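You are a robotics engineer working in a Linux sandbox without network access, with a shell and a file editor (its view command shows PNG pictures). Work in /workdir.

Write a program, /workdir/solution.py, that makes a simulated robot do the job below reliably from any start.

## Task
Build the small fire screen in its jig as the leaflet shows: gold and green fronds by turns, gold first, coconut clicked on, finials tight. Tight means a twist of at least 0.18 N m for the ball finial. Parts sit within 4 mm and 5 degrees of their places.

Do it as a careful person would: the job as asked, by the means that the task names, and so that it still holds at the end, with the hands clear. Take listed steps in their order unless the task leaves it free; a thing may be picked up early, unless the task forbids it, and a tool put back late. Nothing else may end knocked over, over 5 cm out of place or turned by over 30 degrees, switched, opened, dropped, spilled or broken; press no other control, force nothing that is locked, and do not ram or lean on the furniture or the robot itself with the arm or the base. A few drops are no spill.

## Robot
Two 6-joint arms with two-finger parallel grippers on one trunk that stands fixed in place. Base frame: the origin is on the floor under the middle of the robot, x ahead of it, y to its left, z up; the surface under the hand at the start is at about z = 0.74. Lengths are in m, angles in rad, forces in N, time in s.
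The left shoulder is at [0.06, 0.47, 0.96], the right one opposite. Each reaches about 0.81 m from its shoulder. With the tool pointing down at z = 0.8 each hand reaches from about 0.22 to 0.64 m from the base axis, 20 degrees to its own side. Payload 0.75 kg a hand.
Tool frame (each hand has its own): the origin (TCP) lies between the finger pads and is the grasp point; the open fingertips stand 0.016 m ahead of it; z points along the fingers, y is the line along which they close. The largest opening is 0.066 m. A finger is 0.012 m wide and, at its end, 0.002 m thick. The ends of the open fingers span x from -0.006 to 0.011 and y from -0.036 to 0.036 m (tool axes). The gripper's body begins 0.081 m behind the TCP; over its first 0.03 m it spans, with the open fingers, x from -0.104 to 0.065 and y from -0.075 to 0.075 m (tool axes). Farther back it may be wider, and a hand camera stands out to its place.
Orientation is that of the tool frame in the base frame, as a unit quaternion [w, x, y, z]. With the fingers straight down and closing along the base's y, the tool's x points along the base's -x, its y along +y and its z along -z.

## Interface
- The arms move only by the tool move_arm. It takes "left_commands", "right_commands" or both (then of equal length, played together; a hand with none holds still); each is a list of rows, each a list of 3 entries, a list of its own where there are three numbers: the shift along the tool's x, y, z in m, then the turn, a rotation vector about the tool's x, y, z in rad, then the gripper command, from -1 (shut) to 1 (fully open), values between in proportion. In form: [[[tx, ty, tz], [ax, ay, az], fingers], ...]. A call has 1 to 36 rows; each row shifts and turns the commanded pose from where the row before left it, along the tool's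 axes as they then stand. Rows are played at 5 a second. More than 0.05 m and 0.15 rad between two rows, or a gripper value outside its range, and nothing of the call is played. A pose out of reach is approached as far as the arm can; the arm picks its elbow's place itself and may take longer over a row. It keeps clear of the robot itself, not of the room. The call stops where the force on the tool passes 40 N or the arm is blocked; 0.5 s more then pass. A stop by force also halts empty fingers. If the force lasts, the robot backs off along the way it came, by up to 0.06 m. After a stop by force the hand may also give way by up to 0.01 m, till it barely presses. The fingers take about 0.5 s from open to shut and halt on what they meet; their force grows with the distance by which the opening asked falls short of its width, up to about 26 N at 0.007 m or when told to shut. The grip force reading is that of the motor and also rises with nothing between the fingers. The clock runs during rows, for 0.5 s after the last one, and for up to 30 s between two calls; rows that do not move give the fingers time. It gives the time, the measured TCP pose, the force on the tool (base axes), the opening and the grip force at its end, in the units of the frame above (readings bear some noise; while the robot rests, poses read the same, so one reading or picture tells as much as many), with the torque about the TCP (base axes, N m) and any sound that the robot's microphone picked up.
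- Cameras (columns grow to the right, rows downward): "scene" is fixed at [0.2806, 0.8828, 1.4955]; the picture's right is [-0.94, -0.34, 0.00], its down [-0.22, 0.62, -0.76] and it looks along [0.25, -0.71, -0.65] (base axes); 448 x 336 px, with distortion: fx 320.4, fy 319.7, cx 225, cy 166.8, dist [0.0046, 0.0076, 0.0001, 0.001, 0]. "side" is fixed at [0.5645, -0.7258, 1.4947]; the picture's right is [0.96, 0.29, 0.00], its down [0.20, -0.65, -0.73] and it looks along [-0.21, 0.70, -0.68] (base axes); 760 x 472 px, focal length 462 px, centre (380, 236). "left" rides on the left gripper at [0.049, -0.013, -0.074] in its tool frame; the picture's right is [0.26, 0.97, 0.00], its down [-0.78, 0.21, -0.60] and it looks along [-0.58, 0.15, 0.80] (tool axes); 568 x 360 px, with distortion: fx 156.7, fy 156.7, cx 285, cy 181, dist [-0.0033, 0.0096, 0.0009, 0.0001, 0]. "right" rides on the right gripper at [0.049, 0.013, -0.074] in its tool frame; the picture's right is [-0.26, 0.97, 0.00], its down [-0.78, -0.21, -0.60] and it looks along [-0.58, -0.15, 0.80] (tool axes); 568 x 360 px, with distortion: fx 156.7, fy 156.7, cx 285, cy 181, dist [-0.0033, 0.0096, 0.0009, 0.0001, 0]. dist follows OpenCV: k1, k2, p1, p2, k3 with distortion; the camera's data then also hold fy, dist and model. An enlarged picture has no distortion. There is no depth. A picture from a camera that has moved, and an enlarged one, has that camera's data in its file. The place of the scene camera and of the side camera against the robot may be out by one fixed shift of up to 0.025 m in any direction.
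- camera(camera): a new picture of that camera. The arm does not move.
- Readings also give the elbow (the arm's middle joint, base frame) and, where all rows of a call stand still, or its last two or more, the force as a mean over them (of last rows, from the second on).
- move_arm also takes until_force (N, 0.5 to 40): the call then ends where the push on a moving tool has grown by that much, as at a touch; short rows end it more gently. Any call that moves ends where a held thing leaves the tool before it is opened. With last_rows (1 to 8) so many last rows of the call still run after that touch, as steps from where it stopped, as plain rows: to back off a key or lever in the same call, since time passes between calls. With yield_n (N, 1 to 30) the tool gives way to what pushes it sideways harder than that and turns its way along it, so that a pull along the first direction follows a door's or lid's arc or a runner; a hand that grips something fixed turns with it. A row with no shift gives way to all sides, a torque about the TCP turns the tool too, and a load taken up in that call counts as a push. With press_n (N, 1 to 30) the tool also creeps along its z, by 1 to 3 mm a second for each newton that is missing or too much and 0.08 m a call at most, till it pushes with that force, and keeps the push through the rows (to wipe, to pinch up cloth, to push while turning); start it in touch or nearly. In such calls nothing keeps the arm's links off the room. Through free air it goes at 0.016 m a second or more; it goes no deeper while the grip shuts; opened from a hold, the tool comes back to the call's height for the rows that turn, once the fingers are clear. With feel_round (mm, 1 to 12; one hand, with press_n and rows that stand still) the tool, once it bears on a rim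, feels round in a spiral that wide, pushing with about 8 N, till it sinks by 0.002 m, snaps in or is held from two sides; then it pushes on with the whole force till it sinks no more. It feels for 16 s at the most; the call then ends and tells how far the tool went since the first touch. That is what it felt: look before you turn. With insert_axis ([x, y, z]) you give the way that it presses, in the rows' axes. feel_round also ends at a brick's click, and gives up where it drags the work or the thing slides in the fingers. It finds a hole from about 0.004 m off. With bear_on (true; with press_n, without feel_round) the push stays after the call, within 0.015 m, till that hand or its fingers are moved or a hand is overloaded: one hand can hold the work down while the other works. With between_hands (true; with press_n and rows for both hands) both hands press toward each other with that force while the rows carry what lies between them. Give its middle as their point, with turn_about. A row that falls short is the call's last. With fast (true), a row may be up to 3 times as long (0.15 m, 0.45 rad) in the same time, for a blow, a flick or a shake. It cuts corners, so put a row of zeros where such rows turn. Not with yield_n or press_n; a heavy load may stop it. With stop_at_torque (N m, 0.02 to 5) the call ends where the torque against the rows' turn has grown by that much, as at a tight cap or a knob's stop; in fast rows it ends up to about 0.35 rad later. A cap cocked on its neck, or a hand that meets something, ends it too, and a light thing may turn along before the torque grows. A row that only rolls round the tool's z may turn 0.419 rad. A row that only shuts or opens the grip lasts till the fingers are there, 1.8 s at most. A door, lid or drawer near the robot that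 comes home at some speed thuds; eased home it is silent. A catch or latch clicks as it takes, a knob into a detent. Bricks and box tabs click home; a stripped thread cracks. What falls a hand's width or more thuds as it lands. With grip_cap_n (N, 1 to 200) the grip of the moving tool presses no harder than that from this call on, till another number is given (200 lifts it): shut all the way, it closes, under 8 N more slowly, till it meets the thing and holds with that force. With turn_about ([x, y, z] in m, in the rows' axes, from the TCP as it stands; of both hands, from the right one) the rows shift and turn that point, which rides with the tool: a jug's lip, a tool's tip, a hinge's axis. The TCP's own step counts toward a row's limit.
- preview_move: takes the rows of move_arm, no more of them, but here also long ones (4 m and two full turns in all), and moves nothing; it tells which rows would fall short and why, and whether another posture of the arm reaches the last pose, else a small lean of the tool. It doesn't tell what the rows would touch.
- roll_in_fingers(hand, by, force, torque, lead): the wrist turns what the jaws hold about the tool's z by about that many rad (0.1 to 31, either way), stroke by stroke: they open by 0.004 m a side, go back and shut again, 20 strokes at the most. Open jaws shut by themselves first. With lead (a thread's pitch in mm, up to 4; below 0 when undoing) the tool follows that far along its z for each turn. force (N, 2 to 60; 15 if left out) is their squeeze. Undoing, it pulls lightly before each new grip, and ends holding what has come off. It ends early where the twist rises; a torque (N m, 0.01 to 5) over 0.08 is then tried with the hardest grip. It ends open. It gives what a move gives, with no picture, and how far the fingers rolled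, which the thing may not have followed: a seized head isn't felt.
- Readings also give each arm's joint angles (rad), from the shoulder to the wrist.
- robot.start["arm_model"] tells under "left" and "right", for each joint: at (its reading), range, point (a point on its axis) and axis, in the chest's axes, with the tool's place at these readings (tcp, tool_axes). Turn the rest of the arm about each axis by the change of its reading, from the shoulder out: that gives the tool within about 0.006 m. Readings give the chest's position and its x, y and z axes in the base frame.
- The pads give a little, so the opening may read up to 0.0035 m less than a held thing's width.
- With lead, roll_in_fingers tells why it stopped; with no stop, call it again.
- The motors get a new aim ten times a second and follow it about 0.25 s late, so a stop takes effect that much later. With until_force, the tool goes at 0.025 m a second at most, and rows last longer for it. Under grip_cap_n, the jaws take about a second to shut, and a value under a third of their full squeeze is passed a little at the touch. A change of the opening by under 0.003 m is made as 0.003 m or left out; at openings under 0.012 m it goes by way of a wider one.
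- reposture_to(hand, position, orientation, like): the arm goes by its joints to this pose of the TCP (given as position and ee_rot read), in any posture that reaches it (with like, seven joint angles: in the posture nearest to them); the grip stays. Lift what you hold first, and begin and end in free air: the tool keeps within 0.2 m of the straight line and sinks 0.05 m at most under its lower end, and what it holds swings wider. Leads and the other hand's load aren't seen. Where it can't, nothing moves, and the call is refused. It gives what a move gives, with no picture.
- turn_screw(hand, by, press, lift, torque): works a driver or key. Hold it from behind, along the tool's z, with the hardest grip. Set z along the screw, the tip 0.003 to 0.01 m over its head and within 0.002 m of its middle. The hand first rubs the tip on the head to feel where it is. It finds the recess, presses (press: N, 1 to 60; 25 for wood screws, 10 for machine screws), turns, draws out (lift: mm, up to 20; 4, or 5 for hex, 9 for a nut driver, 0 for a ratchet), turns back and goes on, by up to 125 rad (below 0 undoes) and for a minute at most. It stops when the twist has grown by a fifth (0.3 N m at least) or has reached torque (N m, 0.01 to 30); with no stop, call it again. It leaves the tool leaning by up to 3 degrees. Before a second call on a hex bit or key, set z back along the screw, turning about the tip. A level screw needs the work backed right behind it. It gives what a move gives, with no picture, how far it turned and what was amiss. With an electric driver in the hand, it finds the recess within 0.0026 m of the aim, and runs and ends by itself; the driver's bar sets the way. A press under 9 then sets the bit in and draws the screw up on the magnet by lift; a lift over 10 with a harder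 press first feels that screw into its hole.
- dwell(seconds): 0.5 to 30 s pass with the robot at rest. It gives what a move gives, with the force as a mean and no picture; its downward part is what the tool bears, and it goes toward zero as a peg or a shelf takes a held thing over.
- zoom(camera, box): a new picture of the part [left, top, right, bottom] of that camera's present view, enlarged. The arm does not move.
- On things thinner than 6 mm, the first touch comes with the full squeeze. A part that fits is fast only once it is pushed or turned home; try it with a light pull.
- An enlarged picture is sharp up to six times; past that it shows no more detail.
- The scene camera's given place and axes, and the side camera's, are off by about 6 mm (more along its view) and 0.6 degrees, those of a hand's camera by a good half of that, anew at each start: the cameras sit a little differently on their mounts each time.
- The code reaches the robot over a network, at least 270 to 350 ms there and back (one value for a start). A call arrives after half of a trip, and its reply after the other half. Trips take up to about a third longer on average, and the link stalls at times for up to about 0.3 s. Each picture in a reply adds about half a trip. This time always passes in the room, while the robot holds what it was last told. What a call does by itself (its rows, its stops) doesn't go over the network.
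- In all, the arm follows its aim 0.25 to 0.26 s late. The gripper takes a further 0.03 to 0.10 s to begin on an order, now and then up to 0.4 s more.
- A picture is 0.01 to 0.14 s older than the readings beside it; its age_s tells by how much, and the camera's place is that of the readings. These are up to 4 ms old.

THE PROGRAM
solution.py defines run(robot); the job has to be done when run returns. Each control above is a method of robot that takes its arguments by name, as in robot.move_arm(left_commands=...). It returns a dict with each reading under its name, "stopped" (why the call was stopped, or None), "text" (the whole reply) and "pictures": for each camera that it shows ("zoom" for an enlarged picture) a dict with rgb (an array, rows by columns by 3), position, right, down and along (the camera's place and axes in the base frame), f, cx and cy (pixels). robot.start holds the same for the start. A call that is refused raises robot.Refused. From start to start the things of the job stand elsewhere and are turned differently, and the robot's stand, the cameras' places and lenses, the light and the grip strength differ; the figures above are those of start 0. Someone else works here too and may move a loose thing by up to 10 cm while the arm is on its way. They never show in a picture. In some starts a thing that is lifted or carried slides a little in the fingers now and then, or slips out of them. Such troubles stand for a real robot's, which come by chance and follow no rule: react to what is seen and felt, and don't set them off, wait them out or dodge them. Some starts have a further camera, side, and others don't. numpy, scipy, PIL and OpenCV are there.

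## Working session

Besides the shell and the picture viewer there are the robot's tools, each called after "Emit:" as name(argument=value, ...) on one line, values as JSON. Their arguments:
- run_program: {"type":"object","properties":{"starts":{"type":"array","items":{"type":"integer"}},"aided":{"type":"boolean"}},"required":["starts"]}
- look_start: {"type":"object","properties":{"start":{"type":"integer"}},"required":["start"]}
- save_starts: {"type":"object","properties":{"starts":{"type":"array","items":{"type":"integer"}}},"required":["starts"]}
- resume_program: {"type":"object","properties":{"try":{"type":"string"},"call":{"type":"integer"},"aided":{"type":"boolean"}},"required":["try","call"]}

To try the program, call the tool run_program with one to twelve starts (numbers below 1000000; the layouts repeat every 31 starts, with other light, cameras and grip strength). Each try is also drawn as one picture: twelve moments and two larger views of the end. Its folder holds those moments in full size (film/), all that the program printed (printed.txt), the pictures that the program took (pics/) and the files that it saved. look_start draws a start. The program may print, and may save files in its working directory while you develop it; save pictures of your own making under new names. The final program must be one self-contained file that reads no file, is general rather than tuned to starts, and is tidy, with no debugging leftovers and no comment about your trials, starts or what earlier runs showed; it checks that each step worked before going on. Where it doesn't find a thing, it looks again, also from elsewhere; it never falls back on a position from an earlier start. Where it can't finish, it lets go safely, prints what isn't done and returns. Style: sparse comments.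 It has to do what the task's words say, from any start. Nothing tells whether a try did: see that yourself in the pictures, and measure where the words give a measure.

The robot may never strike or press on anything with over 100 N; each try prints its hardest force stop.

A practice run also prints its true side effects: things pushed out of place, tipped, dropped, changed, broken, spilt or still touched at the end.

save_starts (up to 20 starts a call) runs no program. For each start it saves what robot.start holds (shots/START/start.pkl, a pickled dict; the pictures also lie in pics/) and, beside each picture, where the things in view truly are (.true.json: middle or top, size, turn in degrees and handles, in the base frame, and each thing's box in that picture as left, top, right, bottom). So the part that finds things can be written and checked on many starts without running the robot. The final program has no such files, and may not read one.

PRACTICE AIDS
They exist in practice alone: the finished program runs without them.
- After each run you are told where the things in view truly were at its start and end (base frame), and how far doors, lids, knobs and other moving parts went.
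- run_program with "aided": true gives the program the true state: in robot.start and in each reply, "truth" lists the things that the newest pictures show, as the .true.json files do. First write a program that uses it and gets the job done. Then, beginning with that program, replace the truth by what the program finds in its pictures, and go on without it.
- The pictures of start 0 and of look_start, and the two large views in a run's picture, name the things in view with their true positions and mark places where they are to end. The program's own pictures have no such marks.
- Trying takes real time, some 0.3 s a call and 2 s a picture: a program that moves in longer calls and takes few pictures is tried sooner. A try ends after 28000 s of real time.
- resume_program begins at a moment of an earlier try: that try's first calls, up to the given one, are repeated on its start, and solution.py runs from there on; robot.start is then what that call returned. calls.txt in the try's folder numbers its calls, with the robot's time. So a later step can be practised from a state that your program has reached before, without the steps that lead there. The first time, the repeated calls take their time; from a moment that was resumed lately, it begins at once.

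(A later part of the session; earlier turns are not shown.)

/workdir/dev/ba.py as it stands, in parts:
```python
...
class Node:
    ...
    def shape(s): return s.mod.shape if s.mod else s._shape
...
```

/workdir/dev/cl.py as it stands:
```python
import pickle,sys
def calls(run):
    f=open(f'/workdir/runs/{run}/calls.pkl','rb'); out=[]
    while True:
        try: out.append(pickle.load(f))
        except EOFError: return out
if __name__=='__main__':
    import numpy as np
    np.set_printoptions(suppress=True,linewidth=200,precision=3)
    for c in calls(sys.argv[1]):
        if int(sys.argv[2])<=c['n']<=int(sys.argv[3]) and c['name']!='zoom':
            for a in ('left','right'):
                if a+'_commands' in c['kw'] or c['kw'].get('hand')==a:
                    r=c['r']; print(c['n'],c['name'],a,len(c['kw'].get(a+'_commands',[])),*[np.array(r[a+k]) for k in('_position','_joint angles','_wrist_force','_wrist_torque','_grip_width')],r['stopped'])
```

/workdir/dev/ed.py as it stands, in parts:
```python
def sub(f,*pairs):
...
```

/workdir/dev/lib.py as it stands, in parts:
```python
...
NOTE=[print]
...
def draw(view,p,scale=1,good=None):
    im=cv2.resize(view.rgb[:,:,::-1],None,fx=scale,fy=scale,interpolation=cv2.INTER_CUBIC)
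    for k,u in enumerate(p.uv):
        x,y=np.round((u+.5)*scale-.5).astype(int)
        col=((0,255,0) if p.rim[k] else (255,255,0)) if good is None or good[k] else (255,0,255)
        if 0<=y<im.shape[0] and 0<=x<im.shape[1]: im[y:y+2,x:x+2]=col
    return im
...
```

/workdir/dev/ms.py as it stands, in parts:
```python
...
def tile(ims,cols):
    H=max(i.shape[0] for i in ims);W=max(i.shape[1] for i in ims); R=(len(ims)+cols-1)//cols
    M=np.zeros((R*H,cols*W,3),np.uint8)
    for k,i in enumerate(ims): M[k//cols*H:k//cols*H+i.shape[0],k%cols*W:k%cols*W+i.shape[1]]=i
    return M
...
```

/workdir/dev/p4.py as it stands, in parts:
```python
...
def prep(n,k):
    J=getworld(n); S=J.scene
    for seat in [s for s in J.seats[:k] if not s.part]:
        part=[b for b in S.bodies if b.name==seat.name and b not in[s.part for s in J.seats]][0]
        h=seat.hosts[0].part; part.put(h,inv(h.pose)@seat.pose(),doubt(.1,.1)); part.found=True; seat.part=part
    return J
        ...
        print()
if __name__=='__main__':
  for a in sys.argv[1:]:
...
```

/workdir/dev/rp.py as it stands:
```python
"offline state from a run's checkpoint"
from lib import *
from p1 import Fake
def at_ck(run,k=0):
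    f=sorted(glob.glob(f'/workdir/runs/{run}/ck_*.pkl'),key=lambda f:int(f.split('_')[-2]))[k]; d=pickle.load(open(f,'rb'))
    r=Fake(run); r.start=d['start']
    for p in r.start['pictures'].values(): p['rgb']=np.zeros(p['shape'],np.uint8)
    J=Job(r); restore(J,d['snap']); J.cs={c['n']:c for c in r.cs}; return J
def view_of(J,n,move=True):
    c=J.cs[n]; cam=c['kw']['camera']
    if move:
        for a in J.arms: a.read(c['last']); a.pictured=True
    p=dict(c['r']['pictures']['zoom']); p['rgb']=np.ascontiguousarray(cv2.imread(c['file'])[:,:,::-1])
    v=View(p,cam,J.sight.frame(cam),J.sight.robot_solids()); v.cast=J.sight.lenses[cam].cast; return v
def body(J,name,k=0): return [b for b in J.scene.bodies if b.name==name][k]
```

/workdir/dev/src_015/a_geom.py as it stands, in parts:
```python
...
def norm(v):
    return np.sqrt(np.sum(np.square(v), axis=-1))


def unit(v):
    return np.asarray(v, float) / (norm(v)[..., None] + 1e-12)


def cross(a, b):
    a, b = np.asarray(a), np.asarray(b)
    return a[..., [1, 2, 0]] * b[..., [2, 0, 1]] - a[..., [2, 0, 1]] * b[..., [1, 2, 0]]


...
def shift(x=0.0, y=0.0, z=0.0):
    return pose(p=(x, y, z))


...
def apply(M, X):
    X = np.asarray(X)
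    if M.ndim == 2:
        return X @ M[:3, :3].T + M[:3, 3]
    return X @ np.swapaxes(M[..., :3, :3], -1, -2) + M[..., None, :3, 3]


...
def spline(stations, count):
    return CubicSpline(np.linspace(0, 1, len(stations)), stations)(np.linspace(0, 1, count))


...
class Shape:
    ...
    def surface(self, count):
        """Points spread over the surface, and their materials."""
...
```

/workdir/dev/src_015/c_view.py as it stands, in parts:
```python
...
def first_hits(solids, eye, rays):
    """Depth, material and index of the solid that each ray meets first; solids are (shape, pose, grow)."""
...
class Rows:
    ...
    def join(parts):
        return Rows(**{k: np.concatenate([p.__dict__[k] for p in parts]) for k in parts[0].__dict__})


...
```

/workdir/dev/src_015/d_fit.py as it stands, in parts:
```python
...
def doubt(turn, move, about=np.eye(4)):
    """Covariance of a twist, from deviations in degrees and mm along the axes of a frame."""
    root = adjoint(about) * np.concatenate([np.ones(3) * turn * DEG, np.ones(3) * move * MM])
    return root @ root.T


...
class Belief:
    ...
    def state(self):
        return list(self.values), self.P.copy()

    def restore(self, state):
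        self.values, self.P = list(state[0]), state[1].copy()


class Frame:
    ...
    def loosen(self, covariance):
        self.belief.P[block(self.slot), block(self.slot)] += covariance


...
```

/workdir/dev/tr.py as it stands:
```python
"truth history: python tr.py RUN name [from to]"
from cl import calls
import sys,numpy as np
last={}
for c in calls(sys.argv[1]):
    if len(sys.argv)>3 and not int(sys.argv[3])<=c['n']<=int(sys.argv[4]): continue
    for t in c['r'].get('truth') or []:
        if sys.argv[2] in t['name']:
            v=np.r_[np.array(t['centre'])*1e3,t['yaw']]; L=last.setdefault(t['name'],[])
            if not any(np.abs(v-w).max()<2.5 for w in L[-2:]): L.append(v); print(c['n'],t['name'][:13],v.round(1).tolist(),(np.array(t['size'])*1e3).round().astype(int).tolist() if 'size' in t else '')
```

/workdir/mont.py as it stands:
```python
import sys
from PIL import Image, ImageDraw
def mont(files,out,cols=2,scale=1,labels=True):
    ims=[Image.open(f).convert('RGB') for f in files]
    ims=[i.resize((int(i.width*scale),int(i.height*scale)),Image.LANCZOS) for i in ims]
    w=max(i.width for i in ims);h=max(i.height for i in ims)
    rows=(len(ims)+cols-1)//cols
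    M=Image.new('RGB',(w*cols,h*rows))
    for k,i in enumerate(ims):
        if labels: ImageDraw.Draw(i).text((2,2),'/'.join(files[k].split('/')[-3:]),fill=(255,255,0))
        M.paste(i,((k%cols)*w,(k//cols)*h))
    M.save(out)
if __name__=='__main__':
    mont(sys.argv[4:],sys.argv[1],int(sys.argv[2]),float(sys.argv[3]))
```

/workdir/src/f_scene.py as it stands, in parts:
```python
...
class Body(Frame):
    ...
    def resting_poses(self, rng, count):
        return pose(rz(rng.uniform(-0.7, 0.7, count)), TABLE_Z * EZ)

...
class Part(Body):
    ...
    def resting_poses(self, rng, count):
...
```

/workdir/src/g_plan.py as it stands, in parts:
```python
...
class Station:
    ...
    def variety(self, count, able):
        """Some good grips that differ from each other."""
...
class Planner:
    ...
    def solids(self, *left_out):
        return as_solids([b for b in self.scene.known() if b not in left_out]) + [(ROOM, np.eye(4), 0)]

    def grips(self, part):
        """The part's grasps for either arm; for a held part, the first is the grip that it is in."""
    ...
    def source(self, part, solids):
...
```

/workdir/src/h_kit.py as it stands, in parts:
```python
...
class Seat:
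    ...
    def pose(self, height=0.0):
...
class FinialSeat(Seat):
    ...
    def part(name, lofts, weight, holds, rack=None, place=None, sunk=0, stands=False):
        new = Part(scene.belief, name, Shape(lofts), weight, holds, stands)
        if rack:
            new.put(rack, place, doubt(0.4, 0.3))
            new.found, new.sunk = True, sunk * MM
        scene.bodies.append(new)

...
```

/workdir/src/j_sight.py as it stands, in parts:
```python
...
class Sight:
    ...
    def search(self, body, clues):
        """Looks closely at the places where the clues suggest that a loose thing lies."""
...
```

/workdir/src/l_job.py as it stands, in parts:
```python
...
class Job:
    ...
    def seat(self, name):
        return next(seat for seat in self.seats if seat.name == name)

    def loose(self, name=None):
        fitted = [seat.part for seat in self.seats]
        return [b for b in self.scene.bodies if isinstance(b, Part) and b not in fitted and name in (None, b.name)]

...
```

```bash
cd /workdir/dev; python p4.py 32:6 32:8 32:10 35:7 35:10 39:7 2>&1 | cut -c1-330; diff src_015/g_plan.py ../src/g_plan.py | head -120
```

```text
== 32 arching gold frond mid [ -3. 283.  59.] y [-0.    1.   -0.05] z [0.   0.05 1.  ]
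src[ 0.  0. 25.] L reach 667 ok 297 / 667 | 1.4 at [0 0 7] z [ 0.1  -0.22 -0.97] lee 0.42 | 1.4 at [0 0 7] z [ 0.1  -0.33 -0.94] lee 0.44 
src[ 0.  0. 25.] R unreachable
goal L reach 335 ok 89 / 335 | 3.1 at [0 0 7] z [-0.   -0.95 -0.31] lee 0.19 | 3.9 at [0 0 7] z [-0.   -0.91 -0.41] lee 0.16 
goal R reach 537 ok 103 / 537 | 1.6 at [0 0 7] z [ 0.17  0.98 -0.  ] lee 0.39 | 1.7 at [0 0 7] z [ 0.17  0.98 -0.1 ] lee 0.44 
== 32 rising gold frond mid [-73. 287.  54.] y [-0.02  1.   -0.05] z [-0.01  0.05  1.  ]
src[ 0.  0. 25.] L reach 741 ok 379 / 741 | 1.4 at [0 0 7] z [ 0.01 -0.25 -0.97] lee 0.53 | 1.4 at [0 0 7] z [ 0.01 -0.15 -0.99] lee 0.51 
src[ 0.  0. 25.] R unreachable
goal L reach 499 ok 191 / 499 | 5.3 at [0 0 7] z [ 0.25 -0.7  -0.67] lee 0.19 | 6.3 at [-9 53 22] z [ 0.13 -0.81 -0.57] lee 0.37 
goal R reach 523 ok 37 / 523 | 1.8 at [0 0 7] z [ 0.    0.95 -0.31] lee 0.42 | 1.9 at [0 0 7] z [ 0.    0.91 -0.41] lee 0.42 
== 32 upright gold frond mid [-139.  269.   76.] y [-0.    1.   -0.05] z [-0.    0.05  1.  ]
src[ 0.  0. 25.] L reach 882 ok 372 / 882 | 1.3 at [0 0 7] z [ 0.   -0.05 -1.  ] lee 0.65 | 1.3 at [0 0 7] z [ 0.    0.06 -1.  ] lee 0.63 
src[ 0.  0. 25.] R unreachable
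goal L reach 394 ok 62 / 394 | 7.1 at [ 9 40 42] z [-0.03 -0.98 -0.17] lee 0.24 | 7.2 at [ 9 40 42] z [-0.03 -0.97 -0.22] lee 0.22 
goal R reach 581 ok 22 / 581 | 2.1 at [0 0 7] z [ 0.25  0.7  -0.67] lee 0.46 | 2.2 at [0 0 7] z [ 0.13  0.73 -0.67] lee 0.38 
== 35 arching green frond mid [ -15. -285.   59.] y [0.05 1.   0.04] z [ 0.   -0.04  1.  ]
src[ 0.  0. 25.] L unreachable
src[ 0.  0. 25.] R reach 507 ok 90 / 507 | 1.5 at [0 0 7] z [ 0.12  0.33 -0.94] lee 0.37 | 1.5 at [0 0 7] z [ 0.11  0.53 -0.84] lee 0.40 
goal L reach 432 ok 21 / 432 | 1.9 at [0 0 7] z [-0.02 -0.95 -0.31] lee 0.35 | 2.1 at [0 0 7] z [-0.02 -0.91 -0.41] lee 0.34 
goal R reach 448 ok 95 / 448 | 2.3 at [0 0 7] z [ 0.02  0.91 -0.41] lee 0.29 | 2.8 at [0 0 7] z [ 0.02  0.87 -0.5 ] lee 0.24 
== 35 upright gold frond mid [-139.  269.   76.] y [ 0.02  1.   -0.04] z [0.   0.04 1.  ]
src[ 0.  0. 25.] L reach 925 ok 399 / 925 | 1.3 at [0 0 7] z [-0.   -0.04 -1.  ] lee 0.62 | 1.4 at [0 0 7] z [-0.    0.06 -1.  ] lee 0.69 
src[ 0.  0. 25.] R unreachable
goal L reach 565 ok 93 / 565 | 6.4 at [ 9 40 42] z [-0.05 -0.94 -0.33] lee 0.33 | 6.4 at [ 9 40 42] z [-0.05 -0.93 -0.37] lee 0.31 
goal R reach 379 ok 5 / 379 | 2.4 at [0 0 7] z [ 0.27  0.69 -0.67] lee 0.31 | 2.9 at [0 0 7] z [ 0.15  0.79 -0.59] lee 0.29 
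== 39 arching green frond mid [   1. -281.   58.] y [-0.01  1.    0.05] z [ 0.01 -0.05  1.  ]
src[ 0.  0. 25.] L reach 8 ok 0 / 8 {'jig': 2, 'socketed rail': 7, 'drooping green frond': 8, 'drooping gold frond': 4, 'arching gold frond': 4, 'trunk': 7, 'foot': 8}
src[ 0.  0. 25.] R reach 603 ok 204 / 603 | 1.5 at [0 0 7] z [ 0.09  0.23 -0.97] lee 0.40 | 1.5 at [0 0 7] z [ 0.06  0.44 -0.89] lee 0.45 
goal L reach 772 ok 93 / 772 | 1.7 at [0 0 7] z [-0.18 -0.93 -0.31] lee 0.49 | 1.8 at [0 0 7] z [-0.02 -0.95 -0.31] lee 0.59 
goal R reach 573 ok 176 / 573 | 2.0 at [0 0 7] z [ 0.02  0.91 -0.41] lee 0.43 | 2.1 at [0 0 7] z [ 0.01  0.87 -0.5 ] lee 0.38 
129c129,130
<             pinch = gap(itself, apply(grips.pose, np.concatenate([pads, pads * (1, -1, 1)], 1)), 0, 0.001)
---
>             berth = self.part.cocks * np.clip(0.2 * (-2 * MM - PAD_POINTS[:, 2]), 0, 4 * MM)
>             pinch = gap(itself, apply(grips.pose, np.concatenate([pads, pads * (1, -1, 1)], 1)), np.tile(berth, 2), 0.001)
228a230
>         """Poses between the arms; a part that is already held there comes first."""
230c232,235
<         return pose(Rotation.random(count, self.rng).as_matrix(), middle) @ pose(p=-part.balance)
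---
>         poses = pose(Rotation.random(count, self.rng).as_matrix(), middle) @ pose(p=-part.balance)
>         if norm(middle - part.middle).min() < 0.06 and any(arm.held is part for arm in self.arms):
>             poses[0] = part.pose
>         return poses
241a247
>             middle.cost[:, 1:] += 3 * np.allclose(poses[0], source.part.pose)
289a296,297
>         elif part.cocks and isinstance(part.parent, Body):
>             source.cost[norm(grips.point[:, :2]) > 0.015] += 100 if part.shunned else 20  # lifted by its blade, it tends to lock
319c327
<             if np.isinf([cost for cost, _ in plans]).all() and np.isfinite(goal.cost).any():
---
>             if min(cost for cost, _ in plans) > 80 and np.isfinite(goal.cost).any():
```

```bash
cd /workdir/dev; python p5.py 32 "arching gold" 2>&1 | grep -E "^plan|^32" | cut -c1-260 & python p5.py 35 "arching green" 2>&1 | grep -E "^plan|^35" | cut -c1-260; wait; cd ..; ./lr 015_start48 0 9999 | grep -n -i -E "trouble|plan|find" | tail -30 | cut -c1-220
```

```text
plan arching gold frond [ inf 36.1] ['hand over left at [0, 0, 7] tilt 25>94 lee 0.32 0.81 q4 1.3 1.0', 'keep right at [5, 24, 5] tilt 81>50 lee 0.62 0.68 q4 1.0 0.9']
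plan arching gold frond [18.4] ['hand over right at [5, 24, 5] tilt 81>82 lee 0.62 0.52 q4 1.0 0.9', 'fit left at [9, 64, -1] tilt 51>64 lee 0.79 0.29 q4 1.2 1.1']
32 [0.59 0.02] argo:L>RkL sim 90 cpu 7
plan arching green frond [  inf 35.09] ['hand over right at [0, 0, 7] tilt 10>64 lee 0.19 0.43 q4 1.4 0.6', 'keep left at [5, -24, 5] tilt 116>86 lee 0.72 0.93 q4 1.5 1.3']
plan arching green frond [13.31] ['hand over left at [5, -24, 5] tilt 116>116 lee 0.72 0.72 q4 1.5 1.5', 'fit right at [9, -64, -1] tilt 119>64 lee 0.65 0.36 q4 -1.2 1.1']
35 [0.59 0.05] argr:R>LkR(9s) sim 95 cpu 9
279:358 TROUBLE a move was stopped: the arching green frond slipped out
282:366 find arching green frond [array([0.43, 918.16]), array([0.5 , 958.68]), array([0.48, 1017.5])] [(1.7, [599, -171, 759]), (1.7, [609, -187, 752])]
283:369 find arching green frond [array([0.45, 1018.87]), array([0.43, 823.21]), array([0.59, 981.33])] [(1.7, [618, -182, 747]), (1.7, [578, -92, 758])]
284:372 find arching green frond [array([0.52, 915.01]), array([0.57, 720.42]), array([0.43, 1152.24])] [(1.8, [612, -186, 750]), (1.7, [621, -188, 744])]
285:412 find arching green frond [array([0.48, 1277.14]), array([0.53, 1293.35]), array([0.41, 918.92])] [(1.7, [608, -181, 749]), (1.6, [618, -191, 746])]
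286:415 find arching green frond [array([0.47, 1038.84]), array([0.33, 1055.67]), array([0.48, 1190.11])] [(1.7, [610, -183, 750]), (1.6, [597, -164, 762])]
287:418 find arching green frond [array([0.48, 958.74]), array([0.69, 1014.45]), array([0.44, 1206.85])] [(1.7, [614, -186, 750]), (1.6, [587, -87, 759])]
288:418 plan arching green frond [inf inf] []
289:418 TROUBLE no grip brings the arching green frond to its place
291:419 plan arching green frond [inf inf] []
292:419 TROUBLE no grip brings the arching green frond to its place
294:419 plan arching green frond [inf inf] []
295:419 TROUBLE no grip brings the arching green frond to its place
297:419 plan arching green frond [inf inf] []
298:419 TROUBLE no grip brings the arching green frond to its place
300:419 plan arching green frond [inf inf] []
301:419 TROUBLE no grip brings the arching green frond to its place
303:419 plan arching green frond [inf inf] []
304:419 TROUBLE no grip brings the arching green frond to its place
306:419 plan arching green frond [inf inf] []
307:419 TROUBLE no grip brings the arching green frond to its place
309:419 plan arching green frond [inf inf] []
310:419 TROUBLE no grip brings the arching green frond to its place
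312:419 plan arching green frond [inf inf] []
313:419 TROUBLE no grip brings the arching green frond to its place
315:419 plan arching green frond [inf inf] []
316:419 TROUBLE no grip brings the arching green frond to its place
318:419 plan arching green frond [inf inf] []
319:419 TROUBLE no grip brings the arching green frond to its place
321:419 TROUBLE giving up on the arching green frond
```

```bash
cd /workdir; cat > dev/ff.py <<'E'
"frond fits: grip kind and outcome"
import sys,glob,re
from collections import Counter
C=Counter()
for f in sorted(glob.glob(f'/workdir/runs/{sys.argv[1]}*/log.txt')):
    cur=None
    for l in open(f):
        if ' plan ' in l and 'frond' in l:
            legs=re.findall(r"(fit|hand over|keep) (left|right) at \[(.*?)\]",l)
            if not legs: cur=None; continue
            k=lambda p:'hub' if p=='0, 0, 7' else 'face' if p=='0, 0, 4' else 'blade'
            cur=[re.search(r'plan (\w+ \w+)',l)[1].split()[0],'>'.join(k(x[2]) for x in legs),0,'ok']
        elif cur and 'level' in l and re.search(r'level [1-9]',l): cur[2]=1
        elif cur and 'TROUBLE' in l: cur[3]=re.sub(r'the \w+ \w+ frond','F',l.split('TROUBLE')[1].strip())[:30]
        elif cur and (' ===== ' in l or ' -- ' in l): C[tuple(cur[1:] if len(sys.argv)<3 else cur)]+=1; cur=None
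for k,v in sorted(C.items()): print(v,k)
E
python dev/ff.py 015
```

```text
2 ('blade', 0, 'F does not sit in its place')
2 ('blade', 0, 'F has moved')
2 ('blade', 0, 'F is not where it was expected')
4 ('blade', 0, 'F sticks to the gold rack')
7 ('blade', 0, 'F sticks to the green rack')
13 ('blade', 0, 'ok')
3 ('blade>hub', 0, 'F has moved')
1 ('blade>hub', 0, 'F is not where it was expected')
1 ('blade>hub', 0, 'F sticks to the gold rack')
6 ('blade>hub', 0, 'ok')
1 ('hub', 0, 'F sticks to the gold rack')
2 ('hub', 0, 'a move was stopped: F slipped ')
43 ('hub', 0, 'ok')
1 ('hub', 1, 'ok')
1 ('hub>blade', 0, 'ok')
```

```bash
cd /workdir; rm -f v/*; ls runs/015_start48/ | grep -v look_ | grep -v ck_ | head; ls runs/015_start48/pics | tail -8; python dev/tr.py 015_start48 "arching green" 340 430 | tail -5 | cut -c1-200; ls runs/015_start52/pics | tail -4;  ls runs/015_start44/pics | tail -4
```

```text
calls.pkl
calls.txt
film
film.png
log.txt
pics
printed.txt
solution.py
track.pkl
459_zoom.json
459_zoom.png
460_zoom.json
460_zoom.png
461_zoom.json
461_zoom.png
462_zoom.json
462_zoom.png
340 arching green [534.0, -173.0, 799.0, -90.0] [119, 23, 60]
358 arching green [591.0, -139.0, 757.0, -93.0] [119, 23, 60]
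918_zoom.json
918_zoom.png
919_zoom.json
919_zoom.png
656_zoom.json
656_zoom.png
657_zoom.json
657_zoom.png
```

```bash
cd /workdir; python mont.py v/a.png 2 1 runs/015_start48/pics/{460,461,462}_zoom.png runs/015_start52/pics/{918,919}_zoom.png runs/015_start44/pics/657_zoom.png; ls runs/015_start52/film
```

```text
00_0s.png
01_35s.png
02_89s.png
03_138s.png
04_224s.png
05_319s.png
06_498s.png
07_692s.png
08_862s.png
09_1007s.png
10_1245s.png
11_1418s.png
```

View /workdir/v/a.png

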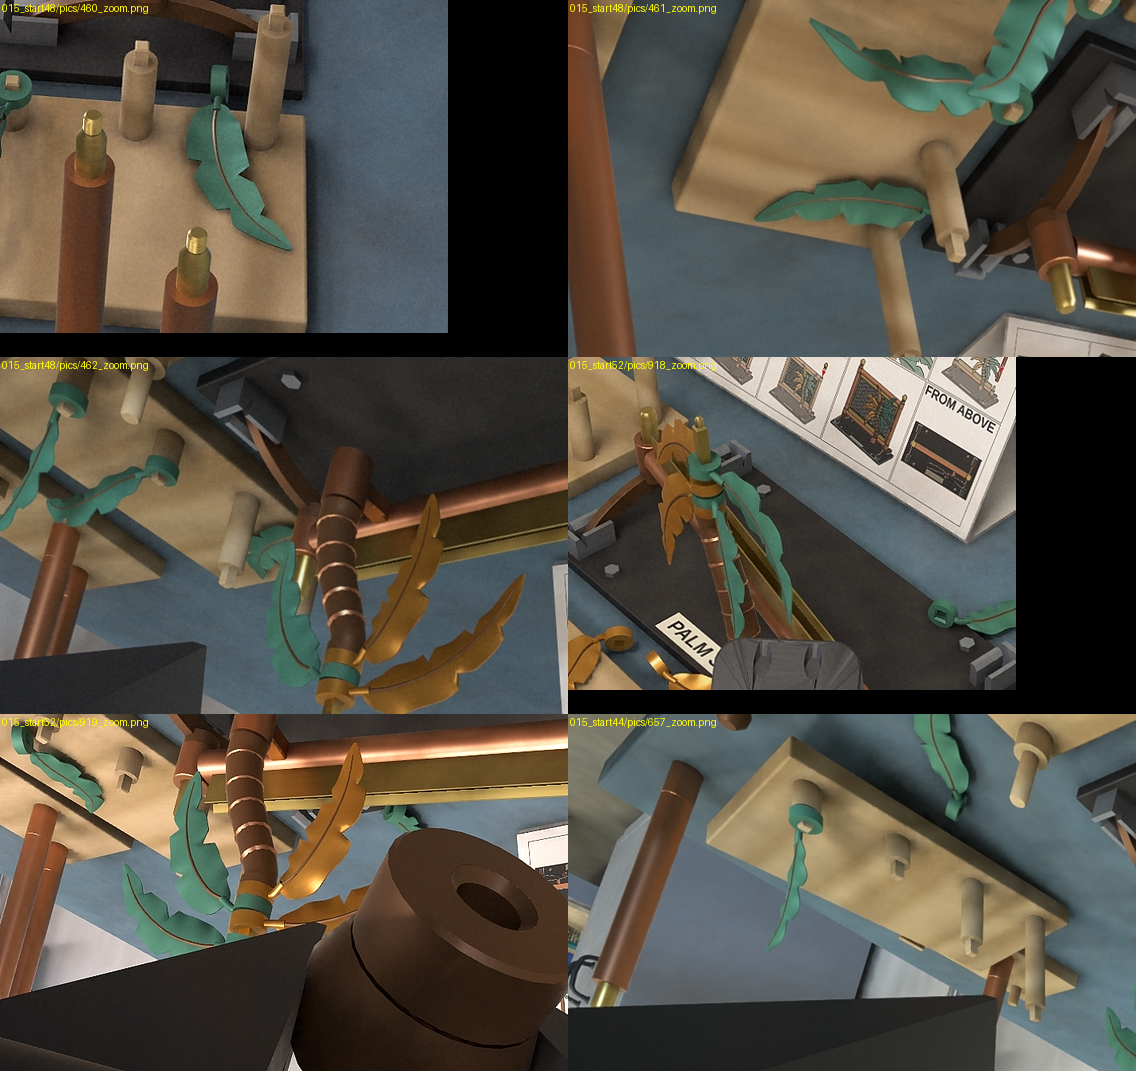

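```bash
cd /workdir/dev; python p4.py 015_48@-1:7 015_44@-1:9 2>&1 | cut -c1-400; grep -h "END" ../runs/015_start44/log.txt;  grep -h "find rising green" ../runs/015_start44/log.txt | tail -3 | cut -c1-250; grep -h "find .* frond" ../runs/015_start52/log.txt | head -20 | cut -c1-200
```

```text
== 015_48@-1 arching green frond mid [  55. -250.   12.] y [0.06 1.   0.06] z [-0.99  0.05  0.09]
src[ 0.  0. 70.] L unreachable
src[ 0.  0. 70.] R reach 12 ok 0 / 12 {'green rack': 12, 'rising green frond': 4, 'upright': 6, 'room': 8}
goal L reach 754 ok 100 / 754 | 1.8 at [0 0 7] z [-0.16 -0.94 -0.29] lee 0.47 | 1.9 at [0 0 7] z [ 0.01 -0.98 -0.19] lee 0.54 
goal R reach 522 ok 173 / 522 | 2.3 at [0 0 7] z [ 0.    0.91 -0.42] lee 0.37 | 2.6 at [0 0 7] z [ 0.    0.86 -0.51] lee 0.32 
== 015_44@-1 rising green frond mid [-160. -254.    1.] y [ 0.44 -0.88  0.17] z [-0.86 -0.47 -0.18]
src[ 0.  0. 70.] L reach 17 ok 0 / 17 {'rail rack': 9, 'plain rail': 9, 'green rack': 17, 'upright green frond': 17, 'room': 7}
src[ 0.  0. 70.] R reach 168 ok 0 / 168 {'rail rack': 13, 'plain rail': 16, 'green rack': 168, 'upright green frond': 167, 'foot rack': 5, 'upright': 5, 'room': 76}
goal L reach 931 ok 160 / 931 | 2.0 at [0 0 7] z [ 0.01 -0.82 -0.57] lee 0.65 | 2.0 at [0 0 7] z [ 0.01 -0.75 -0.66] lee 0.62 
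goal R reach 537 ok 207 / 537 | 5.0 at [0 0 7] z [ 0.25  0.69 -0.68] lee 0.20 | 6.2 at [ -7 -42  16] z [ 0.15  0.85 -0.51] lee 0.43 
[605 896s c127] END ['rising green frond']
[545 796s c78] find rising green frond [array([   0.78, 1701.75]), array([   0.3 , 1794.48]), array([   0.36, 1672.75])] [(1.9, [417, -128, 754]), (1.9, [352, -55, 730])]
```

```bash
cd /workdir; for d in runs/0*; do [ -f $d/log.txt ] || continue; n=$(grep -c "\] grip " $d/log.txt); [ $n -gt 0 ] && echo "$(basename $d) grips $n $(grep -h 'slipped out' $d/log.txt | sed 's/.*\[\([0-9]*\) .*the \(.*\) slipped out/\2@\1/' | tr '\n' ' ')"; done; pip list 2>/dev/null | head -30
```

```text
008_start33 grips 4 
008_start37 grips 3 
008_start38 grips 4 
009_start31 grips 4 
009_start34 grips 4 
009_start38 grips 7 
009_start42 grips 4 
010_start31 grips 9 
010_start34 grips 8 
010_start38 grips 8 
010_start42 grips 12 
011_start43 grips 11 
011_start44 grips 3 foot@88 
011_start45 grips 13 
011_start46 grips 12 socketed rail@141 drooping gold frond@241 drooping green frond@323 
011_start47 grips 23 trunk@155 arching gold frond@278 
015_start44 grips 13 
015_start45 grips 9 arching gold frond@266 
015_start46 grips 37 plain rail@856 finial@983 finial@1022 
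015_start47 grips 26 trunk@213 
015_start48 grips 11 arching green frond@358 
015_start49 grips 16 
015_start50 grips 15 coconut@548 
015_start51 grips 25 
015_start52 grips 25 
015_start53 grips 28 
```

```bash
cd /workdir; cat src/c_view.py | sed -n 60,201p; sed -n 75,145p src/d_fit.py; cat dev/p1.py | head -40; ls runs/015_start48/ck_* | sed 's/.*\///' | tr '\n' ' '
```

```text
    return pose(square_up(np.column_stack([picture[k] for k in ('right', 'down', 'along')])), picture['position'])


class View:
    """A picture, with the frame of its camera and the robot's solids as they then stood."""

    def __init__(self, picture, camera, frame, robot):
        self.camera, self.frame, self.robot = camera, frame, robot
        self.rgb, self.f, self.cast = picture['rgb'], picture['f'], np.zeros(3)
        self.centre = np.array([picture['cx'], picture['cy']]) - 0.5
        self.size = np.array(self.rgb.shape[1::-1])

    @cached_property
    def pyramid(self):
        levels = [colour_features(self.rgb, self.cast)]
        for _ in range(3):
            levels.append(cv2.pyrDown(levels[-1]))
        return levels

    @cached_property
    def labels(self):
        cell = np.clip((self.pyramid[0] - COLOUR_LOW) / COLOUR_STEP + 0.5, 0, 47).astype(int)
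        return COLOUR_LABELS[cell[..., 0], cell[..., 1], cell[..., 2]]

    def project(self, local):
        return self.centre + self.f * local[..., :2] / np.maximum(local[..., 2:], 1e-4)

    def rays(self, uv):
        xy = (uv - self.centre) / self.f
        return unit(np.concatenate([xy, np.ones_like(xy[..., :1])], -1))

    def inside(self, uv, margin=0):
        return ((uv >= margin) & (uv <= self.size - 1 - margin)).all(-1)

    def read(self, uv, level):
        place = (uv / 2 ** level).astype(np.float32)
        return cv2.remap(self.pyramid[level], place, None, cv2.INTER_LINEAR, borderMode=cv2.BORDER_REPLICATE)


def first_hits(solids, eye, rays):
    """Depth, material and index of the solid that each ray meets first; solids are (shape, pose, grow)."""
    depth, material, which = np.full(len(rays), np.inf), np.full(len(rays), OTHER), np.full(len(rays), -1)
    for k, (shape, M, grow) in enumerate(solids):
        to = apply(M, shape.middle) - eye
        outside = to @ to - (shape.reach + 2 * abs(grow)) ** 2
        near = np.flatnonzero(rays @ to > np.sqrt(outside)) if outside > 0 else np.arange(len(rays))
        if len(near):
            d, m = shape.cast((eye - M[:3, 3]) @ M[:3, :3], rays[near] @ M[:3, :3], grow)
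            closer = d < depth[near]
            depth[near[closer]], material[near[closer]], which[near[closer]] = d[closer], m[closer], k
    return depth, material, which


class Rows:
    """Equally long arrays under names."""

    def __init__(self, **arrays):
        self.__dict__.update(arrays)

    def __len__(self):
        return len(next(iter(self.__dict__.values())))

    def __getitem__(self, index):
        return Rows(**{k: v[index] for k, v in self.__dict__.items()})

    @staticmethod
    def join(parts):
        return Rows(**{k: np.concatenate([p.__dict__[k] for p in parts]) for k in parts[0].__dict__})


def edge_points(view, C, shape, M, spacing, most):
    """Points spread along the edges of a shape at pose M, as the camera at C would picture them."""
    local = inv(C) @ M
    eye = inv(local)[:3, 3]
    edge, rim = shape.outline(eye)
    a, b = apply(local, shape.a[edge]), apply(local, shape.b[edge])
    (x0, y0), (x1, y1) = (3 - view.centre) / view.f, (view.size - 4 - view.centre) / view.f
    frustum = np.array([[1, 0, -x0], [-1, 0, x1], [0, 1, -y0], [0, -1, y1]]).T
    da, db = a @ frustum, b @ frustum
    cut = da / (da - db + 1e-15)
    t0, t1 = np.where(da < 0, cut, 0).max(1), np.where(db < 0, cut, 1).min(1)
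    keep = (t1 > t0) & ~((da < 0) & (db < 0)).any(1)
    edge, rim, a, b, t0, t1 = (v[keep] for v in (edge, rim, a, b, t0, t1))
    p0, p1 = a + t0[:, None] * (b - a), a + t1[:, None] * (b - a)
    length = norm(view.project(p1) - view.project(p0)) * np.where(rim, 1, 0.6) + 1e-9
    ends = np.cumsum(length)
    spacing = max(spacing, length.sum() / most)
    marks = np.arange(spacing / 2, length.sum() - 1e-6, spacing)
    i = np.searchsorted(ends, marks)
    s = 1 - (ends[i] - marks) / length[i]
    s = s * p0[i, 2] / (s * p0[i, 2] + (1 - s) * p1[i, 2])
    t, edge, rim = t0[i] + s * (t1 - t0)[i], edge[i], rim[i]
    X = a[i] + t[:, None] * (b - a)[i]
    across = cross(X, (b - a)[i])
    across *= np.where(np.sum(across * ((shape.n1 + shape.n2)[edge] @ local[:3, :3].T), 1) < 0, -1, 1)[:, None]
    return Rows(point=shape.a[edge] + t[:, None] * (shape.b - shape.a)[edge], local=X, uv=view.project(X),
                normal=unit(across[:, :2]), rim=rim, inner=shape.material[edge], weight=shape.weight[edge],
                span=np.full(len(i), spacing), edge=edge, t=t)


def visible_points(view, C, solids, wanted, spacing=5.0, most=400):
    """Unhidden edge points of the wanted solids, with the material beside each and its pixels per twist."""
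    parts = []
    for k in wanted:
        p = edge_points(view, C, *solids[k][:2], spacing, most)
        p.solid = np.full(len(p), k)
        parts.append(p)
    p = Rows.join(parts)
    depth = first_hits(solids, C[:3, 3], unit(p.local) @ C[:3, :3].T)[0]
    p = p[depth > norm(p.local) - 0.4 * MM]
    p.outer = first_hits(solids, C[:3, 3], view.rays(p.uv + 2.5 * p.normal) @ C[:3, :3].T)[1]
    z = p.local[:, 2:]
    pull = np.column_stack([p.normal, -np.sum(p.normal * p.local[:, :2] / z, 1)]) * view.f / z @ C[:3, :3].T
    p.rate = np.column_stack([cross(apply(C, p.local), pull), pull])
    p.noise = np.hypot(0.4, 0.2 * MM / p.weight ** 2 * view.f / z[:, 0])
    p.weight = np.minimum(p.span / 10, 1) * np.where(p.rim, 1, 0.5)
    return p[(p.outer != MESH) & ((p.outer != ROBOT) | (p.inner != ROBOT))]


def edge_candidates(view, p, reach, keep=4):
    """The likeliest places of each edge along its normal, in pixels, how much each looks like it, and its noise."""
    level = int(np.clip(np.log2(reach / 16), 0, 3))
    pixel = 2 ** level
    reach = min(int(reach / pixel), 40)
    tangent = p.normal[:, ::-1] * [pixel, -pixel]
    line = p.uv[:, None] + pixel * np.arange(-reach - 3, reach + 4)[:, None] * p.normal[:, None]
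    lines = [view.read(line + s * tangent[:, None], level) for s in (-1.5, 0, 1.5)]
    profile = sum(lines) / 3
    gain = np.array([1, 1.3, 2.5], np.float32)
    slope = norm((profile[:, 2:] - profile[:, :-2]) * gain)[:, 1:-1]
    skew = norm((lines[2] - lines[0])[:, 3:-3] * gain) / 1.5
    before, here, after = slope[:, :-2], slope[:, 1:-1], slope[:, 2:]
    score = (here >= before) * (here > after) * here ** 2 / (here ** 2 + 0.12 ** 2 + 6 * skew ** 2)
    odd = unlikeness(profile, p.inner[:, None])
    inner, outer = np.minimum(odd[:, 1:-5], odd[:, :-6] + 0.5), np.maximum(odd[:, 5:-1], odd[:, 6:] - 0.5)
    contrast = p.rim & ((unlikeness(PALETTE[p.outer, :3], p.inner) > 3) | (p.outer == OTHER))
    score *= np.where(contrast[:, None], np.clip(0.35 * (outer - np.maximum(inner, 1.5)), 0.03, 1), 1)
    score *= 0.04 + 0.96 / (1 + (inner / 4.5) ** 6)
    best = np.argsort(-score, 1)[:, :keep]
    before, here, after, score = (np.take_along_axis(v, best, 1) for v in (before, here, after, score))
    fine = np.clip(0.5 * (after - before) / (2 * here - before - after + 1e-9), -0.5, 0.5)
    return pixel * (best - reach + fine), score, np.hypot(p.noise, 0.4 * (pixel - 1))
    """A pose that rides on its parent: a slot of the belief, or a fixed offset."""

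    def __init__(self, belief, parent, slot=None, offset=None, shape=None):
        self.belief, self.parent, self.slot, self.offset, self.shape = belief, parent, slot, offset, shape

    @property
    def local(self):
        return self.offset if self.slot is None else self.belief.values[self.slot]

    @property
    def pose(self):
        return self.local if self.parent is None else self.parent.pose @ self.local

    def own_rates(self):
        return adjoint(self.pose)

    def rates(self):
        """Twist in the base frame per error of each unknown."""
        A = np.zeros((6, len(self.belief.P))) if self.parent is None else self.parent.rates()
        if self.slot is not None:
            A[:, block(self.slot)] = self.own_rates()
        return A

    def put(self, parent, local, covariance):
        self.parent = parent
        self.belief.assign(self.slot, local, covariance)

    def attach(self, parent, covariance):
        M = self.pose
        rates = adjoint(inv(M)) @ (self.rates() - parent.rates())
        self.parent = parent
        self.belief.assign(self.slot, inv(parent.pose) @ M, covariance, rates)

    def loosen(self, covariance):
        self.belief.P[block(self.slot), block(self.slot)] += covariance


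def edge_support(miss, score, sigma):
    return score * np.exp(-0.5 * np.minimum((miss / sigma[:, None]) ** 2, 40))


def climb(J, offset, score, weight, noise, starts, widths):
    """Expectation maximisation over edge candidates from several starts; unknowns have a unit prior."""
    z, eye = starts, np.eye(J.shape[1])
    for width in widths:
        sigma = np.hypot(noise, width)
        like = edge_support(offset - (z @ J.T)[..., None], score, 1.6 * sigma)
        like /= like.sum(-1, keepdims=True) + STRAY
        gain = weight / sigma ** 2
        H = (J.T * (gain * like.sum(-1))[:, None]) @ J + eye
        z = np.linalg.solve(H, ((gain * np.sum(like * offset, -1)) @ J)[..., None])[..., 0]
    like = edge_support(offset - (z @ J.T)[..., None], score, 1.6 * sigma).sum(-1)
    merit = np.log1p(like / STRAY) @ weight - 0.5 * np.sum(z * z, 1)
    best = np.argmax(merit)
    return z[best], H[best], like[best]


def search(J, offset, score, weight, noise, rng, tries):
    """The likeliest unknowns, sought from many starts along the few directions that move the edges most."""
    power, modes = np.linalg.eigh(J.T @ J / len(J))
    modes = modes[:, power > 0.1][:, -12:]
    if modes.shape[1] == 0:
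        return np.zeros(J.shape[1])
    step = max(1, len(J) // 400)
    J, offset, score, weight, noise = (v[::step] for v in (J, offset, score, weight * step, noise))
    K = J @ modes
    spread = norm(K)
    rest = np.sqrt(np.maximum(norm(J) ** 2 - spread ** 2, 0))
    starts = rng.normal(size=(tries, modes.shape[1])) * (np.arange(tries) > 0)[:, None]
    widths = [spread * k for k in (0.3, 0.25, 0.2, 0.14, 0.1, 0.07, 0.04, 0.03)]
    return modes @ climb(K, offset, score, weight, np.hypot(noise, rest), starts, widths)[0]
"planner dry run on surveyed worlds"
from lib import *
class Fake:
    class Refused(Exception): pass
    def __init__(s,run):
        s.cs=calls(run); s.start=s.cs[0]['r']; s.k=0
        for c,p in s.start['pictures'].items(): p['rgb']=cv2.imread(f'/workdir/runs/{run}/pics/000_{c}.png') if os.path.exists(f'/workdir/runs/{run}/pics/000_{c}.png') else np.zeros({'scene':(336,448,3),'side':(472,760,3)}.get(c,(360,568,3)))
def world(n):
    f=f'/workdir/ck/w{n}.pkl'; r=Fake(f'007_start{n}'); J=Job(r); S=J.scene
    if os.path.exists(f):
        restore(J,pickle.load(open(f,'rb'))); c=S.bodies[-1]
        if not c.found: c.put(S.ground,S.jig.pose@shift(-.25,-.36),doubt(1,1)); c.found=True
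        return J
    V=[]
    for c in r.cs[1:19]:
        if 'left_position' in c['r']:
            if len(V)>=10: break
            for a in J.arms: a.read(c['r'])
        if 'file' in c:
            p=dict(c['r']['pictures']['zoom']); p['rgb']=np.ascontiguousarray(cv2.imread(c['file'])[:,:,::-1]); n=c['kw']['camera']
            for a in J.arms: a.pictured=True
            V.append(View(p,n,J.sight.frame(n),J.sight.robot_solids()))
    V.sort(key=lambda v:v.camera not in J.sight.hands)
    J.motion.sweep=lambda *a:0; J.sight.tour=lambda:V; J.sight.search=lambda part,clues:(setattr(part,'found',False),part.put(S.ground,np.eye(4),0),S.find(part,clues,.5,60))
    NOTE[0]=lambda *a:0; J.sight.survey()
    for b in S.bodies:
        if getattr(b,'stands',0): b.put(S.ground,shift(*b.middle[:2],TABLE_Z),doubt(1,1))
    for a in J.arms: a.q=a.solve(lookouts(a.side)[-1],1)
    pickle.dump(snapshot(J),open(f,'wb')); restore(J,snapshot(J)); return J
def dry(J,only=None):
    out=[]; S=J.scene; cost=[0]; legs0=J.planner.legs
    def legs(*a,**k): r=legs0(*a,**k); r[1] and setattr(r[1][0],'total',r[0]); return r
    J.planner.legs=legs
    def carry(part,seat,legs):
        txt.append(f'{legs[0].total:.0f}'+''.join(l.arm.name[0].upper()+{'fit':'','lay down':'_','hand over':'>','keep':'k'}[l.kind] for l in legs))
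        if legs[0].kind=='lay down': part.put(S.ground,legs[0].target,doubt(.1,.1)); part.laying_cost+=3; return
        for a in J.arms: a.held=None
        if legs[-1].kind=='keep':
            a=legs[-1].arm; setq(a,legs[-1].q_from); a.held,a.grip=part,legs[-1].grip; part.put(a.tool,inv(a.grip.pose),doubt(.1,.1)); return
        if seat.name=='panel': txt[-1]+=f'lean{tilt_of(legs[-1].target)/DEG:.0f}'
ck_139_179.7.pkl ck_176_235.4.pkl ck_206_280.2.pkl ck_220_316.6.pkl ck_250_373.2.pkl ck_282_426.1.pkl ck_316_478.3.pkl ck_351_530.5.pkl ck_358_553.1.pkl ck_39_46.3.pkl ck_419_598.5.pkl ck_59_83.6.pkl 
```

```bash
cd /workdir/dev; cat > h1.py <<'E'
from rp import *
J=at_ck('015_start48',-1); S=J.scene; p=body(J,'arching green frond'); print(p.pose)
ims=[]
for ns in ([364,365,366],[416,417,418]):
    V=[view_of(J,n) for n in ns]; st=S.belief.state()
    p.loosen(doubt(4,3)); m=S.fit(V,[p],40); print(m.values(),p.pose)
    for v in V:
        for vv,_,q,_ in S.last[0]:
            pass
    seen,like=S.last;k=0
    for v,_,q,_ in seen: ims.append(draw(v,q,1,like[k:k+len(q)]>.1)); k+=len(q)
    S.belief.restore(st)
cv2.imwrite('../v/a.png',tile([cv2.resize(i,(568,353)) for i in ims],3))
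E
python h1.py
```

```text
[[ 0.08  0.06 -0.99  0.59]
 [-0.06  1.    0.05 -0.09]
 [ 0.99  0.06  0.09  0.76]
 [ 0.    0.    0.    1.  ]]
dict_values([(np.float64(0.8711748283543792), np.float64(529.8430182665936))]) [[-0.05  0.   -1.    0.59]
 [-0.17  0.99  0.01 -0.08]
 [ 0.99  0.17 -0.05  0.76]
 [ 0.    0.    0.    1.  ]]
dict_values([(np.float64(0.8508119589784646), np.float64(948.6290402489695))]) [[-0.07  0.02 -1.    0.59]
 [-0.16  0.99  0.03 -0.09]
 [ 0.98  0.16 -0.07  0.76]
 [ 0.    0.    0.    1.  ]]
```

View /workdir/v/a.png

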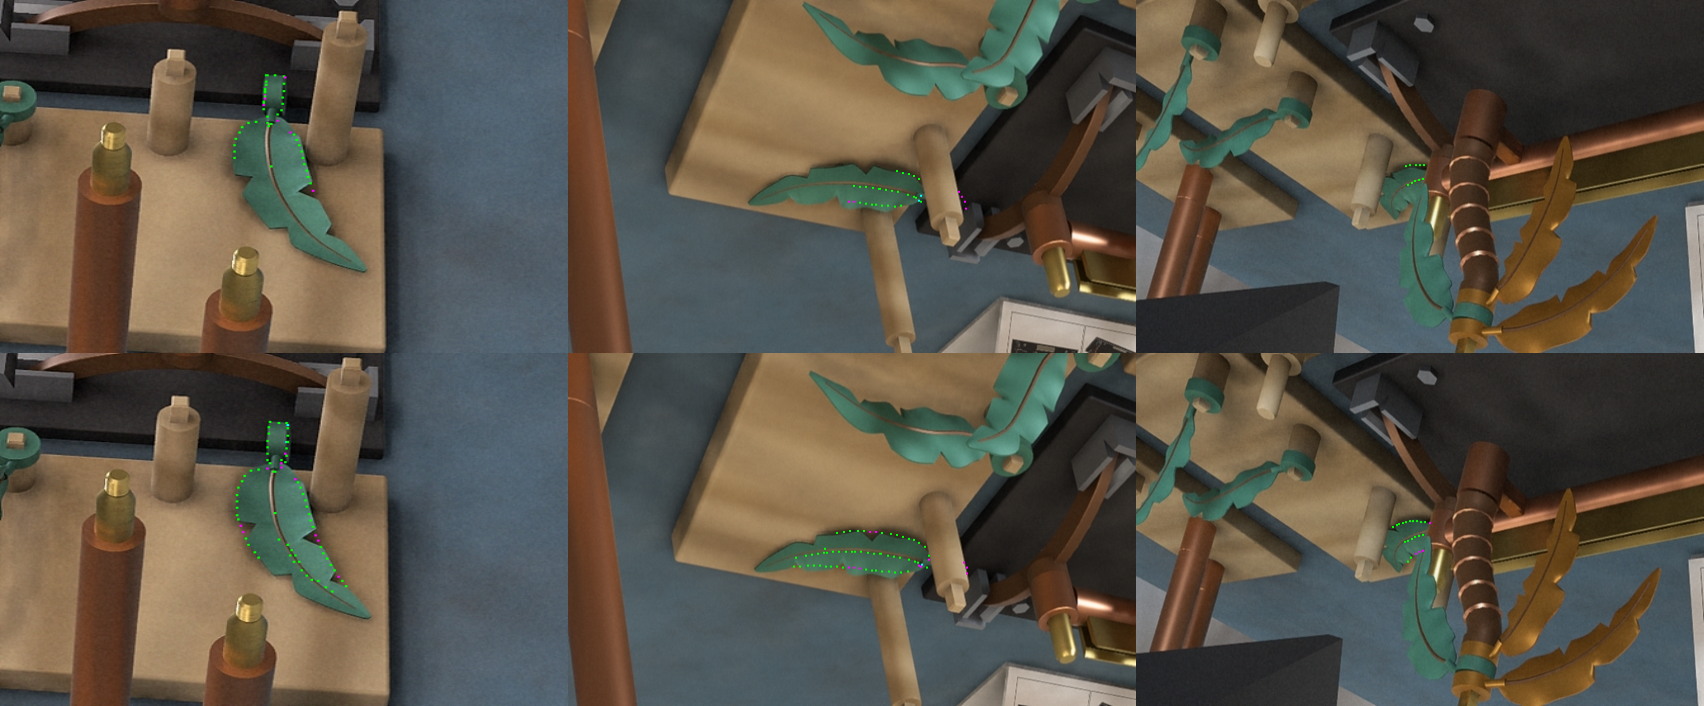

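```bash
cd /workdir/src; cat ../dev/ed.py; PYTHONPATH=../dev python - <<'E'
from ed import sub
sub('c_view',"""    depth = first_hits(solids, C[:3, 3], unit(p.local) @ C[:3, :3].T)[0]
    p = p[depth > norm(p.local) - 0.4 * MM]
""","""    depth, cover, by = first_hits(solids, C[:3, 3], unit(p.local) @ C[:3, :3].T)
    sunk = np.isin(cover, (WOOD, DARK)) & (by != p.solid) & (apply(C, p.local)[:, 2] < TABLE_Z + 0.018)
    p = p[depth > norm(p.local) - np.where(sunk, 15, 0.4) * MM]
""")
sub('h_kit',"""    rib = spline(FROND_RIBS[kind], 9)[:, :3] * (1, side, 1)
""","""    rib, (half_width,) = np.split(spline(FROND_RIBS[kind], 9).T * np.c_[[1, side, 1, 1]], [3])
""")
sub('h_kit',"""    rib, (half_width,) = np.split(spline(FROND_RIBS[kind], 9).T * np.c_[[1, side, 1, 1]], [3])
""","""    stations = spline(FROND_RIBS[kind], 9)
    rib = stations[:, :3] * (1, side, 1)
""","""        holds.append((at(*rib[k], np.column_stack([across, cross(along, across), along])), 5, (0, 180), (6,), 4 + 0.6 * k))
""","""        frame = at(*rib[k], np.column_stack([across, cross(along, across), along]))
        holds.append((frame, 5, (0, 180), (6,), 4 + 0.6 * k))
        holds += [(frame, 2 * stations[k, 3], (90, 270), (11.5, 14), 10)] * (1 < k < 5)
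""")
E
cd ../dev; cat > mc.py <<'E'
"graspability of fallen fronds"
from p4 import *
NOTE[0]=lambda *a:0
def fall(J,part,rng,r=.09):
    home=part.middle; sol=J.planner.solids(part)[:-1]; X0=part.shape.surface(400)[0]
    while 1:
        M=part.resting_poses(rng,1)[0]
        if part.cocks and abs(M[2,0])<.75: continue
        M[:2,3]=home[:2]+rng.normal(size=2)*r/2-M[:2,:3]@part.shape.middle; M[2,3]=TABLE_Z-(M[2,:3]@part.shape.corners.T).min()
        c=gap(sol,apply(M,X0)+np.outer(np.arange(20)*MM,EZ)[:,None],0,.002)
        if (c>-.2*MM).any(): return shift(z=np.argmax(c>-.2*MM)*MM)@M
if __name__=='__main__':
  rng=np.random.default_rng(1); C=Counter()
  for n in sys.argv[1:]:
    out=[]
    for k in range(4,12):
        J=prep(n,k); seat=J.seats[k]; part=J.loose(seat.name)[0]; P=J.planner; Ms=[fall(J,part,rng) for _ in range(4)]; s=''
        for M in Ms:
            part.put(J.scene.ground,M,doubt(1,1)); r='.'
            for P.daring in (0,.003):
                src=P.source(part,P.solids(part)); g=src.variety(20,True)
                if len(g): w=src.grips.width[g[0]]; r='b' if w<.006 else 'f' if w<.009 else 'h' if abs(w-.0208)<1e-5 else 'e'; r=r.upper() if P.daring else r; break
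            s+=r; C[r]+=1
        out.append(s)
    print(n,J.scene.jig.pose[:2,3],*out,flush=True)
  print(C)
E
time (python mc.py 31 32 40 & python mc.py 33 35 38; wait)
```

```text
def sub(f,*pairs):
    f='/workdir/src/'+f+'.py' if '/' not in f else f; s=open(f).read()
    for a,b in zip(pairs[::2],pairs[1::2]):
        if isinstance(a,tuple):
            i=s.index(a[0]); j=s.index(a[1],i+1) if a[1] else len(s); s=s[:i]+b+s[j:]
        else:
            assert a in s,('missing',a); s=s.replace(a,b)
    open(f,'w').write(s)
31 [0.54 0.12] ffff .fE. ffff Ef.f ffff ffff ffff ffhh
33 [0.54 0.01] fefe .fEf ffff .f.f ffff ffff ffhh fhfh
32 [0.59 0.02] ...f f.fe ffFf ffff ffff ffff ffff fhff
35 [0.59 0.05] ...f F.F. ffFf f.fE ffff .fff hfff Fhff
40 [0.54 0.22] F.H. fE.. fffF EFFf ffeh ffff ff.f fff.
Counter({'f': 67, '.': 13, 'F': 5, 'E': 4, 'h': 4, 'e': 2, 'H': 1})
38 [0.54 0.16] .FFf .F.F fFff ...f ffee feff fhff hfhf
Counter({'f': 55, '.': 16, 'h': 9, 'F': 9, 'e': 5, 'E': 2})
real	1m25.519s
user	2m43.691s
sys	0m2.047s
```

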